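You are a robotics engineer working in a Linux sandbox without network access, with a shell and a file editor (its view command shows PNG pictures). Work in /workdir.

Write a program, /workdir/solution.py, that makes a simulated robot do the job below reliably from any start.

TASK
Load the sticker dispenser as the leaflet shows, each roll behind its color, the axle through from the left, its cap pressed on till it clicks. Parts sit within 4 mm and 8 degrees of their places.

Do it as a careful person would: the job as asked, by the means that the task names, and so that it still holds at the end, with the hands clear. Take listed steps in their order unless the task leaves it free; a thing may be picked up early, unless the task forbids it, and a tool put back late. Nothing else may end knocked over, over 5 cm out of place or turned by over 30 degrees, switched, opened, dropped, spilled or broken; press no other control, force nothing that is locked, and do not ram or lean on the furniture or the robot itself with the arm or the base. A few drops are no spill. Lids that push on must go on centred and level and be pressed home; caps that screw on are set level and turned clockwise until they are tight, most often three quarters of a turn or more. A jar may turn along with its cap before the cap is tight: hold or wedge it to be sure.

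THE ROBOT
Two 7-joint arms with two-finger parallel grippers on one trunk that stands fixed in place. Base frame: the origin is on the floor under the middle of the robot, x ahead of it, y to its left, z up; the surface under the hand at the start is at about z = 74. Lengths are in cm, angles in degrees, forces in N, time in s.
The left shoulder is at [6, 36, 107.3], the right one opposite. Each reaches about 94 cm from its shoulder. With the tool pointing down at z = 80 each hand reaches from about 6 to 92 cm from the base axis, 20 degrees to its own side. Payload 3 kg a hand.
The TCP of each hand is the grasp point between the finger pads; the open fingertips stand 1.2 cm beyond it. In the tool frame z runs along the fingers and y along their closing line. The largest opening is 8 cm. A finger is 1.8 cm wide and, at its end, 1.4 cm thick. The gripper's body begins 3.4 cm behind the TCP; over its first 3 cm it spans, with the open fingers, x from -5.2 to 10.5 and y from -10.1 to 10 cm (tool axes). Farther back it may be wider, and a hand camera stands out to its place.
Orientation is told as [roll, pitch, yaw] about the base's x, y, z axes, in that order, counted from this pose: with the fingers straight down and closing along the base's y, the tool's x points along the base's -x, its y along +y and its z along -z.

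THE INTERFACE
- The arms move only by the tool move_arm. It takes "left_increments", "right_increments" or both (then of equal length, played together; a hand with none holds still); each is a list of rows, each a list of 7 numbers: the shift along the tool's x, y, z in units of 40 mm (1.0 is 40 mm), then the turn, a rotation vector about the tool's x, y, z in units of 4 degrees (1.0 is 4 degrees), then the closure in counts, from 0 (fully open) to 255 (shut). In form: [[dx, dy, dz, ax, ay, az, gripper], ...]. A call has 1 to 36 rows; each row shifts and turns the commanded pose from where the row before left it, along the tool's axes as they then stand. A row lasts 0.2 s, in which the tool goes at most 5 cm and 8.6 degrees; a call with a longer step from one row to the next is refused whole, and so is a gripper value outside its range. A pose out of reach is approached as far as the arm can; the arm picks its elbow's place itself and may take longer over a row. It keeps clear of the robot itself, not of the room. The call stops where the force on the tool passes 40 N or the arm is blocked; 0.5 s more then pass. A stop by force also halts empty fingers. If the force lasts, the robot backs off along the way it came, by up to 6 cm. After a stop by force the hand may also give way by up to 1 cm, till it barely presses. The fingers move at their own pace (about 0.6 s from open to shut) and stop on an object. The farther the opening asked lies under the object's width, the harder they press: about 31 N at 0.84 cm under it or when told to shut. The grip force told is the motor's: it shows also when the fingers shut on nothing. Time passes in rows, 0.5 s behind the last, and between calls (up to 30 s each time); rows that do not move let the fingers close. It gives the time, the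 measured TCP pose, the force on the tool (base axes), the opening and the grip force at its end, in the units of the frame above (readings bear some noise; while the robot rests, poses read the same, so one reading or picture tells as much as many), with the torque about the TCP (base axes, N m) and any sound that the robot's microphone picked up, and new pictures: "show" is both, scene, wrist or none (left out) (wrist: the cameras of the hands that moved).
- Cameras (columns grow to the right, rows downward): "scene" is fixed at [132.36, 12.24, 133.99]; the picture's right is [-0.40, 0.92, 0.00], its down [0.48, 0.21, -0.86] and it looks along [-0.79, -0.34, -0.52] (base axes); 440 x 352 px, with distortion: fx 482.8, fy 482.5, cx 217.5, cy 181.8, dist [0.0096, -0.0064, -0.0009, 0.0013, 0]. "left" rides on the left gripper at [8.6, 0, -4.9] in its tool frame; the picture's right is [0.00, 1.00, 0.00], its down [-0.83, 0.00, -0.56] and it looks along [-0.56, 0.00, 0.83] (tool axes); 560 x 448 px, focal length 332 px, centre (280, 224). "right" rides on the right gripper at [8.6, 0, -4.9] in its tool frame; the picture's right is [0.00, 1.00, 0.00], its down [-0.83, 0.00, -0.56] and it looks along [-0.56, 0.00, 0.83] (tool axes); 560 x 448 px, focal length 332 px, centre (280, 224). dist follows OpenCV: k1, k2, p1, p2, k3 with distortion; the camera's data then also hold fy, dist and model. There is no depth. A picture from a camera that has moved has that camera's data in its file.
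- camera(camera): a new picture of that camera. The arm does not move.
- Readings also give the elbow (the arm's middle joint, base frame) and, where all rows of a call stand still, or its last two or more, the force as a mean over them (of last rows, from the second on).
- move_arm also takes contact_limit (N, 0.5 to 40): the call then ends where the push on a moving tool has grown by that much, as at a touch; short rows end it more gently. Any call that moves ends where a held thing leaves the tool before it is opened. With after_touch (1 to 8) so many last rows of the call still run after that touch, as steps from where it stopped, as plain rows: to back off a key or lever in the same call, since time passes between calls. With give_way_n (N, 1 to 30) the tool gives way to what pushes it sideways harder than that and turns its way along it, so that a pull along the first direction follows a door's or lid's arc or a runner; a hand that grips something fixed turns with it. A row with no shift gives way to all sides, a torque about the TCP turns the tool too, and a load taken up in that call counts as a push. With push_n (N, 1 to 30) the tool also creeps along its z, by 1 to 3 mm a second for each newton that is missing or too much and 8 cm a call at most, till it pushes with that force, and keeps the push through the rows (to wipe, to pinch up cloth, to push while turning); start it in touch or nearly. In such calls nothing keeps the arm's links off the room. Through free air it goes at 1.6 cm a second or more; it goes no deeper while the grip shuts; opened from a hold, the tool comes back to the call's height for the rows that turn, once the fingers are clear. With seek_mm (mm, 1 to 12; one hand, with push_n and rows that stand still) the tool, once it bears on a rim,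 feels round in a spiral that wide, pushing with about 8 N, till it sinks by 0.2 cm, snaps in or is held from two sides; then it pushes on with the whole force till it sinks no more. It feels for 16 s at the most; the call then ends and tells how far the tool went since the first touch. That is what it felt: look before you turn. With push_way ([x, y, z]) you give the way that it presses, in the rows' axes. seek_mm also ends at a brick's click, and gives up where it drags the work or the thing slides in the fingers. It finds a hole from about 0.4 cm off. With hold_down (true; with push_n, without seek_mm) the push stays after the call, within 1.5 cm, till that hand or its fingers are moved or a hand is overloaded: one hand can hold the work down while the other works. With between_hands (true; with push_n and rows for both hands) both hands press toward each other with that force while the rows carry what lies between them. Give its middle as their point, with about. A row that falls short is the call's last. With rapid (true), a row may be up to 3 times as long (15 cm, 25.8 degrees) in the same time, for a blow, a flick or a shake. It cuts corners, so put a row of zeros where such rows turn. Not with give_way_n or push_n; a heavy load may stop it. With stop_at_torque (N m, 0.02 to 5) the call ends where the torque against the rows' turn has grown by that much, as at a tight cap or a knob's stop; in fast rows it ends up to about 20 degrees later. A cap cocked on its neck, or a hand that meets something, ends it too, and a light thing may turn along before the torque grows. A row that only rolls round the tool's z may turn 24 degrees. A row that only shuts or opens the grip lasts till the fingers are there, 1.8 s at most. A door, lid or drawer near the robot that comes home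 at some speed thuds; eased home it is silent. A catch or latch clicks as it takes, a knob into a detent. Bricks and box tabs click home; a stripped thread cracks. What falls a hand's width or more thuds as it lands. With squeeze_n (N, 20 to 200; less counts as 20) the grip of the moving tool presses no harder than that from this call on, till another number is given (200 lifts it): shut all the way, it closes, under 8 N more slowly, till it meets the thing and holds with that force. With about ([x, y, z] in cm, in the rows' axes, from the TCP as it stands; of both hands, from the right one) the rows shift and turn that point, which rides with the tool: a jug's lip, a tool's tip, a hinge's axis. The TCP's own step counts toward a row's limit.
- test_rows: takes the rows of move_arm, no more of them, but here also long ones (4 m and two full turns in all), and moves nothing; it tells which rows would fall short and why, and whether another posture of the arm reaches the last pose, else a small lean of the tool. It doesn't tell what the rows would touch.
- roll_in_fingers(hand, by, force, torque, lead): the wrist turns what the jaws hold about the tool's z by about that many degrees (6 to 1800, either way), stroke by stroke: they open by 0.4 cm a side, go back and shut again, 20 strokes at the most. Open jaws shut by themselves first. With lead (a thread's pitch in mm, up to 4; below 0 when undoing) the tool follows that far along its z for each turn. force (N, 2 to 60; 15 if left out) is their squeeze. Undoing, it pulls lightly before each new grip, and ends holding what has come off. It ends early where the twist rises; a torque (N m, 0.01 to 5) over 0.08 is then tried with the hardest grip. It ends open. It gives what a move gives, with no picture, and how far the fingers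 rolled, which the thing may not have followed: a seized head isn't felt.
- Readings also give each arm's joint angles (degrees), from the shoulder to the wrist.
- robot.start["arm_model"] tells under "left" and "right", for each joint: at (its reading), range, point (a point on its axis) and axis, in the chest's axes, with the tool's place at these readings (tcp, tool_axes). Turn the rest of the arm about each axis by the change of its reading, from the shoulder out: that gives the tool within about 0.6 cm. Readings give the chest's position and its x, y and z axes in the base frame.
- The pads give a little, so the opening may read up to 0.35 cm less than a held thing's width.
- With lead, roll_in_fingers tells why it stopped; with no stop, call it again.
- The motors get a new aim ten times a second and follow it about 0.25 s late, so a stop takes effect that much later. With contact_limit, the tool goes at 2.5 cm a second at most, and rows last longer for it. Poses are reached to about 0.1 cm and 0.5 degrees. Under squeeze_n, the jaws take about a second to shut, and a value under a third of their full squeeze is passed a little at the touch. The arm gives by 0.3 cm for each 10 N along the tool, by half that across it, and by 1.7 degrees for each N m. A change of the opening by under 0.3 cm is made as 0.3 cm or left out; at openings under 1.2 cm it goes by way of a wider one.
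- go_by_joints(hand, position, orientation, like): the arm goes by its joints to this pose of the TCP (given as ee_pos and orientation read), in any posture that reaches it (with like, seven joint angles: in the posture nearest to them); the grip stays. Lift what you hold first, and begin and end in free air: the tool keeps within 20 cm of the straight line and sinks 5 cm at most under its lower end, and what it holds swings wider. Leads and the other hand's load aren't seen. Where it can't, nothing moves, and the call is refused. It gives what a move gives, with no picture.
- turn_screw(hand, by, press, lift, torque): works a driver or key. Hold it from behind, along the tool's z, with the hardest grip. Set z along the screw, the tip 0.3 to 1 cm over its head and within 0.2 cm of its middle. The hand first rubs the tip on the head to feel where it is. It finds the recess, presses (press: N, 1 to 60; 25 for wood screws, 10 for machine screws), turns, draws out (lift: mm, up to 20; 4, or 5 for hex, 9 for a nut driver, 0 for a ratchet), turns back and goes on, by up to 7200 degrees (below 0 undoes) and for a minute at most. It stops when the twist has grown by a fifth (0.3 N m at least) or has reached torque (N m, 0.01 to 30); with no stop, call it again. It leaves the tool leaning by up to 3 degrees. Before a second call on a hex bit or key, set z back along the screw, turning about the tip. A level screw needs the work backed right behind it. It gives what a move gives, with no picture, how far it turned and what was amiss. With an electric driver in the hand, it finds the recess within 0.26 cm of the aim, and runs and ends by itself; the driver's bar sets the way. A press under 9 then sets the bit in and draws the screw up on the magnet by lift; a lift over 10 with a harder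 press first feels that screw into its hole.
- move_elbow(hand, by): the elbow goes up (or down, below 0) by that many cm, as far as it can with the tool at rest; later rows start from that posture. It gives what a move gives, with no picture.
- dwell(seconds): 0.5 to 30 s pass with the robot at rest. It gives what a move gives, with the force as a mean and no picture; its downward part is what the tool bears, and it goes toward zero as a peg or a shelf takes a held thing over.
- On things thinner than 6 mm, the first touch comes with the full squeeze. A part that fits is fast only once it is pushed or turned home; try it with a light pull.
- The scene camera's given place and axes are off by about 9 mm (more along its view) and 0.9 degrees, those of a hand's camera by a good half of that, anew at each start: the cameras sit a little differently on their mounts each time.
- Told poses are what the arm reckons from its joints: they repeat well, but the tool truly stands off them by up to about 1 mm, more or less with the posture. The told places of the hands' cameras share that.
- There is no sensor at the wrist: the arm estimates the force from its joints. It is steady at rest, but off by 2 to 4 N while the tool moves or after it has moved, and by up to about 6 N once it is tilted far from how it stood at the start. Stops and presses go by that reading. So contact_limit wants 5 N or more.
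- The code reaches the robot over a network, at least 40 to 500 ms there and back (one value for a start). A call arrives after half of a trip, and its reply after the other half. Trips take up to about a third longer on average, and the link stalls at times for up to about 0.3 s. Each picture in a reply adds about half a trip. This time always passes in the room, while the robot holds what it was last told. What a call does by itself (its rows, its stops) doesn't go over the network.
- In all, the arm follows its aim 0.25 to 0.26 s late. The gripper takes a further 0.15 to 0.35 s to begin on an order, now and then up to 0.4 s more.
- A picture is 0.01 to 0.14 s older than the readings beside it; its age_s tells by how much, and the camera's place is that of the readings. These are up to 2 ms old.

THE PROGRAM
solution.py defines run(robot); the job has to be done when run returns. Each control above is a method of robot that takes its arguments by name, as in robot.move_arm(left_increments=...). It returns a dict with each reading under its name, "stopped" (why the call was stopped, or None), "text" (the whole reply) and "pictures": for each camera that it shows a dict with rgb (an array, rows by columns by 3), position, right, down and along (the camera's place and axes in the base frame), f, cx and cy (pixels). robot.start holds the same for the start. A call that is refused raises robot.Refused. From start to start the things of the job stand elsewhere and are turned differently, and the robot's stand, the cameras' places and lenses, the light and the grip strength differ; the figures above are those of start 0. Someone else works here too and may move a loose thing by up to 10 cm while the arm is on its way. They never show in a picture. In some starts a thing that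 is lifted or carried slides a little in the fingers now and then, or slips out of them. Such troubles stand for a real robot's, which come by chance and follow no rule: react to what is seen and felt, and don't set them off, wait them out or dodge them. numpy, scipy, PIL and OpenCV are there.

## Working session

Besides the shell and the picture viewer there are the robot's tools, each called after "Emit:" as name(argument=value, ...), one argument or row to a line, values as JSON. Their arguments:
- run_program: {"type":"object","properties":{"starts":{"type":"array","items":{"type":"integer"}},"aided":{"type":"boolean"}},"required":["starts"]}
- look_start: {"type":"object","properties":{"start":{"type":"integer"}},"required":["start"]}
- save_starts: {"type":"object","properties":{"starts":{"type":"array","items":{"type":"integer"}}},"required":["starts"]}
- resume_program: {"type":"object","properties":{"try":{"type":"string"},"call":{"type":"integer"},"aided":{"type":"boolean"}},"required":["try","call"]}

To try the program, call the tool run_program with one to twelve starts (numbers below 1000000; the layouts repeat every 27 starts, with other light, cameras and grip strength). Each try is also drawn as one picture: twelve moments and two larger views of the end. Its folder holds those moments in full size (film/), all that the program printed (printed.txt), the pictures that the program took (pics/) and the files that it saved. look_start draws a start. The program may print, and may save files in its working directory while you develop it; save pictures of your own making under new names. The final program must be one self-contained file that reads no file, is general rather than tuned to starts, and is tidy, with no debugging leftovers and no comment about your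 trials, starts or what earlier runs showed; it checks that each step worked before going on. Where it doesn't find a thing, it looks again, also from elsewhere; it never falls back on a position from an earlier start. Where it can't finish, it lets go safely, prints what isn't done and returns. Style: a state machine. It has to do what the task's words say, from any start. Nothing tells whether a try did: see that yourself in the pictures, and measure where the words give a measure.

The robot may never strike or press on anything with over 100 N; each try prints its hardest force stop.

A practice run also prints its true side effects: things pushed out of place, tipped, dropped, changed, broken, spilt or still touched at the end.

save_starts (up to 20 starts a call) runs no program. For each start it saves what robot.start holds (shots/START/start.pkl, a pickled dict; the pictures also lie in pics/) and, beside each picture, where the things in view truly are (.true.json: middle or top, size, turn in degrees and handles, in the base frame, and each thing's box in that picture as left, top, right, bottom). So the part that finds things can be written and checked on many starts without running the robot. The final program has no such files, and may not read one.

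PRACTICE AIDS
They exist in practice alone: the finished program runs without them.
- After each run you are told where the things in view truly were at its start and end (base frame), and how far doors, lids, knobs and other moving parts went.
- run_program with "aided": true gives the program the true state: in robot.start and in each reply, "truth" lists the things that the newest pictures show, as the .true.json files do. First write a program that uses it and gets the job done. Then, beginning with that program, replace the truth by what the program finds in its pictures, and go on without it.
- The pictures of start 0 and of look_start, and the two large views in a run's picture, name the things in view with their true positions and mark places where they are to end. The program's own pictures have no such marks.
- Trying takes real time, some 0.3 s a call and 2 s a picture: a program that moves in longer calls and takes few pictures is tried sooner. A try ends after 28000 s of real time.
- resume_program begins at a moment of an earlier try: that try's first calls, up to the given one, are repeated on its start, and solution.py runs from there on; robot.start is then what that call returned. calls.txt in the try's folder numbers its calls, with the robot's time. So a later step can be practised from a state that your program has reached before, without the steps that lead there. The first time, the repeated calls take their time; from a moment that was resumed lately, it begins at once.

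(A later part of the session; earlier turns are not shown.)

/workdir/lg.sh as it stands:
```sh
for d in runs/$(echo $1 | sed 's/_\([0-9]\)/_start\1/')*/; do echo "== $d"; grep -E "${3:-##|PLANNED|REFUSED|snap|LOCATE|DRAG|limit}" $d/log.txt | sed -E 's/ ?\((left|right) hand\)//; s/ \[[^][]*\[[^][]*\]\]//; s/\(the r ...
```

```bash
cd /workdir && for r in 427 435; do echo == $r; awk '/SKEW/{p=1} p{print}' runs/037_start$r/log.txt | grep -vE " go [lr] |g (8.0|7.9)|^(SEARCH|PLAN|RECOVER)$" | sed -E 's/\((left|right) hand\)//; s/, as far.*//; s/  */ /g'| cut -c1-140 | head -60; done; sh lg.sh 037 130 "SKEW|Setback"
```

```text
== 427
## SKEW [-0.42 0. -0.5 ] 1.3541667968171458
INSERT
 303 mo l 548.5 [34.1, -8.18, 81.16] F [-3.1, 1.3, 0.7] g 1.34 
 304 mo l 549.6 [34.13, -8.19, 80.24] F [-1.9, -1.3, 1.4] g 1.34 
HELD 51 inse guide bar 0.00 err [-0.24 -0.06 -0.65] yaw 1.7 tilt -0.1/0
RELEASE
 306 mo l 551.3 [34.09, -8.2, 80.27] F [-2.9, -1.7, 1.9] g 1.73 
 307 mo l 553.3 [34.14, -8.2, 89.23] F [0.9, -1.5, 0.8] g 1.73 
VERIFY
 308 mo l 554.2 [34.11, -8.2, 89.23] F [0.9, -1.3, 0.8] g 1.73 
TRACK 52 veri frame 0.36 moved [-0. -0.01 -0. ] [ 0. 0. -0.1] err [ 0.07 -0.03 -0.01] yaw 0.7 tilt -0.0/0 
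TRACK 53 veri guide bar 0.11 moved [0. 0. 0.] [-0. 0. -0.] err [-0.37 5.15 2.59] yaw 3.8 tilt 0.0/90 
TRACK 54 veri guide bar 0.09 moved [0. 0. 0.] [-0. 0. -0.] err [-0.37 5.15 2.59] yaw 3.8 tilt 0.0/90 
## Setback in VERIFY: the guide bar is not to be seen in its place
LOCATE 55 guide bar 4 0.43 [0.43, 0.14, 0.42, 0.16, 0.37, 0.12, 0.16, [0.56, 0.45]] err [-0.36 1.55 -1.47] yaw 0.4 tilt -0.4/90 [30.12 -8.2 
PLANNED guide bar right turn[1] 0 [29.75 -3.42 77.38] -> [ 63. -24. 74.] 150 1s
APPROACH
TRACK 56 appr guide bar 0.25 moved [-0.72 -0.18 -0.89] [-0. 2.3 -0.5] err [-1. 1.37 -2.4 ] yaw 2.8 tilt -0.4/90 
GRASP
 330 mo r 601.2 [30.46, -2.68, 86.37] F [0.2, 0.8, -0.2] g 3.98 
 331 mo r 605.3 [30.4, -2.77, 79.01] F [0.8, 0.6, 0.8] g 3.98 row 17 : TOUCH
## Setback in GRASP: the right hand met something on its way
 332 mo r 606.3 [30.41, -2.76, 79.02] F [0.8, 0.0, 0.6] g 3.98 
 333 mo r 608.0 [30.44, -2.65, 86.41] F [0.4, 1.7, -1.3] g 3.98 
 334 mo r 609.2 [30.45, -2.69, 89.43] F [-0.3, 1.9, -0.3] g 3.98 
LOCATE 57 guide bar 4 0.50 [0.5, 0.23, 0.42, 0.12, 0.4, 0.1, 0.15, [0.7, 0.57]] err [-0.08 -0. 0.03] yaw 0.5 tilt 0.0/90 [28.97 -8.53 74.7 ]
DRAG
 354 mo r 652.7 [28.89, -8.08, 85.71] F [0.5, 0.3, -1.2] g 0.0 
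 355 mo r 657.4 [28.95, -8.11, 76.93] F [-0.5, 1.5, 2.7] g 0.0 row 20 : TOUCH
 356 mo r 660.2 [30.4, -5.51, 76.89] F [-3.8, -2.1, 8.6] g 0.0 
 357 mo r 662.1 [30.41, -5.53, 85.61] F [0.5, 0.5, -1.4] g 0.0 
LOCATE 58 guide bar 4 0.54 [0.54, 0.19, 0.54, 0.13, 0.5, 0.15, 0.16, [0.6, 0.75]] err [ 0.03 -0. 0.04] yaw -0.3 tilt 0.0/90 [30.34 -5.96 74.
DRAG
 375 mo l 702.4 [30.31, -7.01, 85.69] F [-0.5, -0.1, 1.5] g 0.0 
 376 mo l 707.1 [30.34, -7.0, 76.93] F [-1.1, 0.2, 1.6] g 0.0 row 20 : TOUCH
 377 mo l 710.1 [30.96, -9.92, 76.92] F [1.4, 2.0, 6.5] g 0.0 
 378 mo l 712.0 [30.95, -9.84, 85.72] F [0.0, -1.3, 0.5] g 0.0 
LOCATE 59 guide bar 4 0.49 [0.47, 0.32, 0.49, 0.12, 0.46, 0.11, 0.16, [0.56, 0.68]] err [ 0.05 -0. 0.04] yaw -0.5 tilt 0.0/90 [30.93 -8.75 7
DRAG
 398 mo l 752.9 [29.91, -8.88, 85.67] F [-0.7, -0.4, 2.9] g 0.0 
 399 mo l 757.8 [29.97, -8.92, 76.69] F [-0.3, 1.7, 4.0] g 0.0 row 21 : TOUCH
 400 mo l 760.6 [29.48, -6.04, 76.51] F [0.5, -2.8, 5.4] g 0.0 
 401 mo l 762.5 [29.52, -5.85, 85.29] F [0.4, -0.1, 0.9] g 0.0 
LOCATE 60 guide bar 4 0.53 [0.53, 0.38, 0.53, 0.19, 0.51, 0.2, 0.15, [0.76, 0.6]] err [-0.01 -0. 0.06] yaw 0.4 tilt 0.0/90 [30.94 -5.82 74.7
DRAG
 421 mo l 803.1 [30.8, -5.93, 85.67] F [-2.2, 1.0, 1.9] g 0.0 
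 422 mo l 807.7 [30.79, -5.96, 76.94] F [-0.3, 1.5, -0.3] g 0.0 row 20 : the force on the tool passed its limit at 40 N (the readings are fr
## Setback in DRAG: stopped in row 20 : the force on the tool passed its limit at 40 N (the readings are from after the stop); the commanded
 423 mo l 809.6 [30.87, -5.88, 85.65] F [-0.7, 1.9, -0.4] g 0.0 
LOCATE 61 guide bar 4 0.57 [0.55, 0.55, 0.57, 0.19, 0.52, 0.22, 0.14, [0.62, 0.78]] err [ 0.01 0. -0. ] yaw 0.3 tilt 0.0/90 [31. -5.79 74.7 
STAND_CLEAR
## Not in place: guide bar
== 435
## SKEW [-0.19 0.32 -0.5 ] -1.4805031927702004
INSERT
 305 mo r 516.8 [54.22, -26.94, 81.16] F [0.2, -1.8, -0.5] g 1.34 
 306 mo r 517.7 [54.26, -26.88, 81.15] F [-0.2, -1.6, -0.5] g 1.34 
 307 mo r 518.7 [54.25, -26.86, 80.23] F [0.2, -1.2, 0.0] g 1.34 
HELD 51 inse guide bar 0.00 err [-0.19 0.33 -0.59] yaw -1.2 tilt -0.2/0
RELEASE
 309 mo r 520.0 [54.25, -26.87, 80.23] F [-0.1, -1.4, 0.4] g 1.73 
 310 mo r 521.8 [54.23, -26.87, 89.22] F [1.0, -0.6, 0.1] g 1.73 
VERIFY
 311 mo r 522.7 [54.24, -26.88, 89.23] F [0.9, -0.4, 0.2] g 1.73 
TRACK 52 veri frame 0.46 moved [-0.03 -0.03 -0. ] [ 0. 0. -0.] err [ 0.16 -0.01 -0.01] yaw -0.3 tilt -0.0/0 
TRACK 53 veri guide bar 0.16 moved [0. 0. 0.] [ 0. -0. 0.] err [0.01 4.09 2.59] yaw -1.3 tilt -0.0/90 
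TRACK 54 veri guide bar 0.17 moved [0. 0. 0.] [ 0. -0. 0.] err [0.01 4.09 2.59] yaw -1.3 tilt -0.0/90 
## Setback in VERIFY: the guide bar is not to be seen in its place
LOCATE 55 guide bar 4 0.52 [0.45, 0.12, 0.52, 0.18, 0.45, 0.19, 0.15, [0.6, 0.73]] err [-0.03 0. -0.02] yaw -0.5 tilt 0.0/90 [ 51.4 -29.43 7
DRAG
 329 mo r 557.3 [51.13, -29.94, 85.28] F [0.3, -0.2, 0.2] g 0.0 
 330 mo r 561.9 [51.17, -29.87, 76.89] F [-0.6, -0.3, 2.2] g 0.0 row 19 : TOUCH
 331 mo r 568.5 [42.49, -29.81, 75.5] F [7.9, -2.7, 8.2] g 0.0 
 332 mo r 570.4 [42.31, -29.82, 84.21] F [0.3, -1.1, -1.1] g 0.0 
LOCATE 56 guide bar 4 0.50 [0.48, 0.15, 0.5, 0.25, 0.38, 0.23, 0.18, [0.56, 0.7]] err [-0.02 0. -0.03] yaw -0.1 tilt 0.0/90 [ 46.2 -28.34 74
DRAG
 348 mo r 605.5 [45.91, -28.22, 84.86] F [0.6, -1.8, -0.1] g 0.0 
 349 mo r 609.8 [45.92, -28.17, 76.92] F [-0.3, -0.5, -0.4] g 0.0 row 18 : TOUCH
 350 mo r 612.5 [48.21, -30.14, 76.91] F [-1.9, 0.5, 5.7] g 0.0 
 351 mo r 614.3 [48.27, -30.14, 85.68] F [0.1, -2.9, -0.8] g 0.0 
LOCATE 57 guide bar 4 0.50 [0.46, 0.28, 0.5, 0.2, 0.42, 0.18, 0.17, [0.59, 0.72]] err [-0.04 -0. 0.06] yaw -0.1 tilt 0.0/90 [ 48.33 -30.21 7
DRAG
 367 mo r 646.9 [48.54, -30.36, 85.66] F [0.3, -0.6, -0.9] g 0.0 
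 368 mo r 651.5 [48.57, -30.36, 76.89] F [1.2, -2.0, 0.1] g 0.0 row 20 : TOUCH
 369 mo r 654.2 [51.45, -30.27, 76.87] F [-3.9, -3.0, 9.3] g 0.0 
 370 mo r 656.0 [51.49, -30.29, 85.55] F [0.8, -1.2, -0.8] g 0.0 
LOCATE 58 guide bar 4 0.51 [0.51, 0.17, 0.48, 0.21, 0.45, 0.25, 0.17, [0.73, 0.58]] err [ 0. -0.01 0.14] yaw -0.1 tilt -0.0/90 [ 51.1 -30.2 
DRAG
 386 mo r 690.4 [50.98, -30.35, 84.82] F [-0.6, -0.9, -0.3] g 0.0 
 387 mo r 694.5 [50.91, -30.27, 76.89] F [1.0, -0.1, 1.7] g 0.99 row 18 : the force on the tool passed its limit at 40 N (the readings are f
## Setback in DRAG: stopped in row 18 : the force on the tool passed its limit at 40 N (the readings are from after the stop); the commanded
 388 mo r 696.5 [50.98, -30.26, 84.78] F [0.5, -1.7, -0.6] g 0.0 
LOCATE 59 guide bar 4 0.49 [0.49, 0.46, 0.48, 0.0, 0.45, 0.0, 0.21, [0.65, 0.52]] err [-0.05 -0.14 -0.31] yaw 0.2 tilt -0.8/90 [ 51. -30.37 
DRAG
 404 mo r 731.1 [50.61, -30.37, 84.67] F [0.1, -1.0, 1.6] g 0.0 
 405 mo r 735.4 [50.65, -30.33, 76.9] F [0.0, -1.0, 0.9] g 0.0 row 18 : TOUCH
 406 mo r 738.3 [47.6, -30.28, 76.28] F [0.0, -1.5, -0.4] g 0.0 
 407 mo r 740.1 [47.56, -30.22, 85.18] F [0.2, -1.9, -0.8] g 0.0 
LOCATE 60 guide bar 4 0.50 [0.49, 0.27, 0.5, 0.0, 0.46, 0.2, 0.21, [0.57, 0.71]] err [-0.02 0. -0.03] yaw 0.3 tilt 0.0/90 [ 49.69 -29.64 74.
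STAND_CLEAR
## Not in place: guide bar
== runs/037_start414/
## RELEASE: stopped in row 1: the force on the tool passed its limit at 41 N 
## SKEW [-0.4 -0.12 -0.5 ] 0.38264346054335485
## VERIFY: the guide bar is not to be seen in its place
== runs/037_start427/
## GRASP: stopped in row 6: the held thing left the tool
## SKEW [-0.42 0. -0.5 ] 1.3541667968171458
## VERIFY: the guide bar is not to be seen in its place
## GRASP: the right hand met something on its way
## DRAG: stopped in row 20: the force on the tool passed its limit at 40 N 
== runs/037_start434/
## GRASP: the right hand met something on its way
## SKEW [-0.4 -0.11 -0.5 ] -1.352681801034964
== runs/037_start435/
## GRASP: the cap is not in the fingers
## SKEW [-0.19 0.32 -0.5 ] -1.4805031927702004
## VERIFY: the guide bar is not to be seen in its place
## DRAG: stopped in row 18: the force on the tool passed its limit at 40 N 
== runs/037_start436/
## SKEW [-0.21 -0.31 -0.5 ] -0.7245404044306414
== runs/037_start437/
## GRASP: the right hand met something on its way
## SKEW [ 0.41 0.06 -0.5 ] -1.0939458101926571
## VERIFY: the guide bar is not to be seen in its place
```

```bash
cd /workdir && python rc.py 037_427:55,57,61 037_435:55,56,57,60; for r in 414 437; do echo == $r; awk '/SKEW/{p=1} p{print}' runs/037_start$r/log.txt | grep -A5 -E "^DRAG|LOCATE" | grep -E "LOCATE| mo " | grep -v "g 8.0\|g 7.9" | cut -c1-140; done; grep -B4 -A3 "Setback in RELEASE" runs/037_start414/log.txt | cut -c1-160; grep -B5 "Setback in GRASP" runs/037_start43[47]/log.txt | cut -c1-190; for r in runs/037*; do awk '/^THREAD/{p=1} p&&/^RELEASE/{print last; getline; print; exit} {last=$0}' $r/log.txt | cut -c1-120; grep -B1 -A1 -m1 "veri axle" $r/log.txt | cut -c1-110; done
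```

```text
== 414
LOCATE 53 guide bar 4 0.68 [0.54, 0.21, 0.21, 0.14, 0.28, 0.13, 0.68, [0.72, 0.66]] err [ 0.04 -0.02  0.04] yaw 0.1 tilt 0.3/0 [34.57 -6.44 
  320 mo r 629.4 [33.68, -5.94, 89.15] F [1.3, -0.7, -3.7] g 0.0   
  321 mo r 633.8 [33.75, -6.06, 81.25] F [0.7, 0.1, -1.8] g 0.0  row 18 (right hand): TOUCH, as far along as the tool got 
  322 mo r 635.3 [33.41, -5.26, 81.09] F [-1.4, -3.5, 4.3] g 0.0   
LOCATE 54 guide bar 4 0.67 [0.42, 0.3, 0.21, 0.14, 0.22, 0.13, 0.67, [0.75, 0.67]] err [ 0.01 -0.08 -0.01] yaw 0.2 tilt 0.1/0 [34.52 -6.   7
== 437
LOCATE 55 guide bar 4 0.56 [0.47, 0.45, 0.03, 0.02, 0.03, 0.04, 0.56, [0.56, 0.56]] err [ 0.06 -0.11  0.03] yaw 0.3 tilt -0.1/0 [47.2  -0.72
  343 mo r 574.0 [48.09, -0.58, 89.2] F [-2.9, 0.0, 1.2] g 0.0   
  344 mo r 578.4 [48.4, -0.49, 81.01] F [-2.2, -0.5, -2.0] g 0.0  row 19 (right hand): TOUCH, as far along as the tool got 
  345 mo r 579.4 [48.41, -0.14, 80.7] F [-0.2, -3.5, 10.8] g 0.0   
LOCATE 56 guide bar 4 0.57 [0.48, 0.47, 0.04, 0.17, 0.18, 0.17, 0.57, [0.62, 0.63]] err [ 0.06  0.17 -0.1 ] yaw 0.1 tilt 0.1/0 [46.65 -0.51 
  366 mo r 625.0 [47.77, -0.84, 89.27] F [-2.2, -0.8, -1.0] g 0.0   
  367 mo r 629.3 [47.72, -0.88, 81.2] F [-1.4, -0.9, 2.1] g 0.0  row 19 (right hand): TOUCH, as far along as the tool got 
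  368 mo r 630.5 [48.43, -0.74, 81.01] F [-2.5, 0.3, 4.9] g 0.0   
LOCATE 57 guide bar 4 0.60 [0.49, 0.25, 0.23, 0.22, 0.22, 0.22, 0.6, [0.63, 0.56]] err [ 0.05 -0.09  0.04] yaw 0.2 tilt 0.0/0 [47.18 -0.24 7
  41 mo r 97.5 [39.35, -6.08, 87.69] F [-1.1, -2.0, -13.4] g 4.78   
  42 mo r 102.8 [39.39, -6.11, 76.73] F [-0.5, -1.0, -13.0] g 4.78   
RELEASE
  43 mo r 103.9 [39.47, -6.08, 76.69] F [-0.6, -0.9, -0.2] g 5.89  row 1 (right hand): the force on the tool passed its limit at 41 N (the readings are from  
## Setback in RELEASE: stopped in row 1 (right hand): the force on the tool passed its limit at 41 N (the readings are from after the stop); the commanded pose 
RECOVER
  44 mo r 105.4 [39.39, -6.13, 76.64] F [0.2, -1.4, 0.2] g 5.9   
  45 mo r 107.0 [39.43, -6.14, 76.52] F [-0.3, -1.4, -1.9] g 5.9  row 2 (right hand): TOUCH, as far along as the tool got 
runs/037_start434/log.txt-TRACK 46 appr guide bar  0.50 moved [ 0.02 -0.01 -0.  ] [ 0.  -0.  -0.1] err [-0.04  0.02 -0.  ] yaw -0.4 tilt 0.0/0 
runs/037_start434/log.txt-GRASP
runs/037_start434/log.txt-  273 mo r 462.2 [62.81, -1.47, 84.9] F [0.6, -1.5, 1.1] g 7.95   
runs/037_start434/log.txt-  274 mo r 464.2 [62.81, -1.47, 84.9] F [0.5, -1.3, 1.3] g 3.41   
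runs/037_start434/log.txt-  275 mo r 469.0 [62.9, -1.42, 76.59] F [0.3, -0.6, 0.1] g 3.41  row 18 (right hand): TOUCH, as far along as the tool got 
runs/037_start434/log.txt:## Setback in GRASP: the right hand met something on its way
--
runs/037_start437/log.txt-TRACK 0 appr frame  0.53 moved [ 0.01 -0.03 -0.  ] [-0.  0. -0.] err [-0.1   0.11 -0.  ] yaw -0.3 tilt -0.0/0 
runs/037_start437/log.txt-GRASP
runs/037_start437/log.txt-  30 mo r 64.5 [63.54, -21.82, 85.99] F [-0.2, 0.7, 2.7] g 7.99   
runs/037_start437/log.txt-  31 mo r 65.7 [63.54, -21.82, 85.99] F [-0.3, 0.7, 2.7] g 5.69   
runs/037_start437/log.txt-  32 mo r 70.0 [63.63, -21.79, 77.84] F [0.0, 0.7, 1.2] g 5.69  row 18 (right hand): TOUCH, as far along as the tool got 
runs/037_start437/log.txt:## Setback in GRASP: the right hand met something on its way
  203 mo l 408.7 [39.8, 0.74, 78.38] F [-0.5, -0.9, -0.5] g 2.09  row 6 (left hand): TOUCH, as far along as the tool got
  204 mo l 410.1 [39.8, 0.75, 78.37] F [-0.9, -0.7, 0.4] g 3.39   
TRACK 35 veri frame  0.44 moved [ 0.24  0.01 -0.  ] [0.  0.  0.1] err [ 0.08 -0.06 -0.  ] yaw 0.6 tilt 0.0/0 
TRACK 36 veri axle  0.49 moved [ 0.21  0.   -0.01] [ 0.  -0.3  0.4] err [ 0.05 -0.06  0.09] yaw 0.8 tilt 0.3/9
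TRACK 37 veri axle  0.49 moved [ 0.03  0.02 -0.04] [-0.  -0.1  0.1] err [ 0.08 -0.04  0.05] yaw 0.9 tilt 0.4/9
  208 mo l 385.6 [38.23, -0.03, 78.34] F [-1.9, 0.1, 0.6] g 2.11  row 6 (left hand): TOUCH, as far along as the tool got
  209 mo l 387.0 [38.19, 0.07, 78.46] F [-2.8, -0.1, -0.6] g 3.41   
TRACK 37 veri frame  0.39 moved [ 0.18 -0.03 -0.  ] [0.  0.  0.1] err [ 0.06 -0.02 -0.01] yaw 0.7 tilt 0.0/0 
TRACK 38 veri axle  0.40 moved [ 0.03 -0.03 -0.01] [ 0.  -0.3  0.2] err [-0.04  0.05  0.09] yaw 0.8 tilt 0.3/9
TRACK 39 veri axle  0.39 moved [-0.01 -0.    0.01] [ 0.  0. -0.] err [-0.04  0.05  0.09] yaw 0.8 tilt 0.3/90 
  192 mo l 331.0 [47.01, -16.46, 78.39] F [-2.7, -0.9, -0.2] g 2.11  row 5 (left hand): TOUCH, as far along as the tool 
  193 mo l 332.3 [47.01, -16.48, 78.28] F [-2.0, -0.9, 0.2] g 3.41   
TRACK 35 veri frame  0.35 moved [ 0.07  0.02 -0.  ] [ 0.  -0.  -0.1] err [-0.01  0.22 -0.01] yaw 0.0 tilt -0.0
TRACK 36 veri axle  0.35 moved [-0.29 -0.01 -0.11] [-0.  -0.5 -0. ] err [-0.4   0.18 -0.01] yaw 0.1 tilt 0.5/9
TRACK 37 veri axle  0.41 moved [ 0.47 -0.01  0.08] [-0.   0.3 -0.1] err [0.07 0.17 0.07] yaw -0.0 tilt 0.3/90 
  188 mo l 328.4 [52.54, -18.06, 78.34] F [-1.7, 1.6, -0.1] g 2.11  row 3 (left hand): TOUCH, as far along as the tool g
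  189 mo l 329.6 [52.54, -18.06, 78.34] F [-2.1, 1.2, 0.2] g 3.42   
TRACK 35 veri frame  0.40 moved [ 0.02 -0.02 -0.  ] [ 0.  0. -0.] err [ 0.2  -0.11 -0.01] yaw 0.2 tilt -0.0/0 
TRACK 36 veri axle  0.48 moved [ 0.01 -0.04 -0.02] [ 0.  -0.3  0.2] err [ 0.11 -0.15  0.08] yaw 0.4 tilt 0.3/9
TRACK 37 veri axle  0.48 moved [ 0.02 -0.   -0.03] [-0.  -0.1 -0. ] err [ 0.14 -0.15  0.05] yaw 0.4 tilt 0.3/9
  196 mo r 318.7 [46.3, -19.03, 78.48] F [-0.3, -1.1, -1.3] g 2.1  row 6 (right hand): TOUCH, as far along as the tool g
  197 mo r 319.9 [46.42, -19.04, 78.48] F [-0.7, -0.6, -0.6] g 3.42   
TRACK 35 veri frame  0.50 moved [ 0.22  0.01 -0.  ] [ 0.   0.  -0.6] err [ 0.1   0.06 -0.01] yaw 0.3 tilt -0.0
TRACK 36 veri axle  0.49 moved [0.16 0.02 0.04] [ 0.   0.1 -0.6] err [-0.03  0.08  0.13] yaw 0.3 tilt -0.1/90 
TRACK 37 veri axle  0.49 moved [ 0.03  0.   -0.03] [-0.  -0.1  0. ] err [-0.    0.08  0.1 ] yaw 0.3 tilt 0.0/9
  218 mo r 383.6 [43.73, -8.27, 78.4] F [-0.7, -0.6, -0.6] g 2.12  row 6 (right hand): TOUCH, as far along as the tool g
  219 mo r 384.8 [43.73, -8.27, 78.4] F [0.0, 0.1, 0.5] g 3.42   
TRACK 37 veri frame  0.40 moved [ 0.22 -0.02 -0.  ] [-0.  -0.  -0.1] err [ 0.04 -0.11 -0.  ] yaw 0.1 tilt 0.0/
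TRACK 38 veri axle  0.21 moved [-0.49 -0.02  0.01] [-0.  -0.  -0.1] err [-0.73 -0.16  0.11] yaw 0.0 tilt 0.0/9
TRACK 39 veri axle  0.50 moved [ 0.75  0.02 -0.07] [ 0.  -0.3  0.1] err [ 0.02 -0.14  0.04] yaw 0.1 tilt 0.4/9
```

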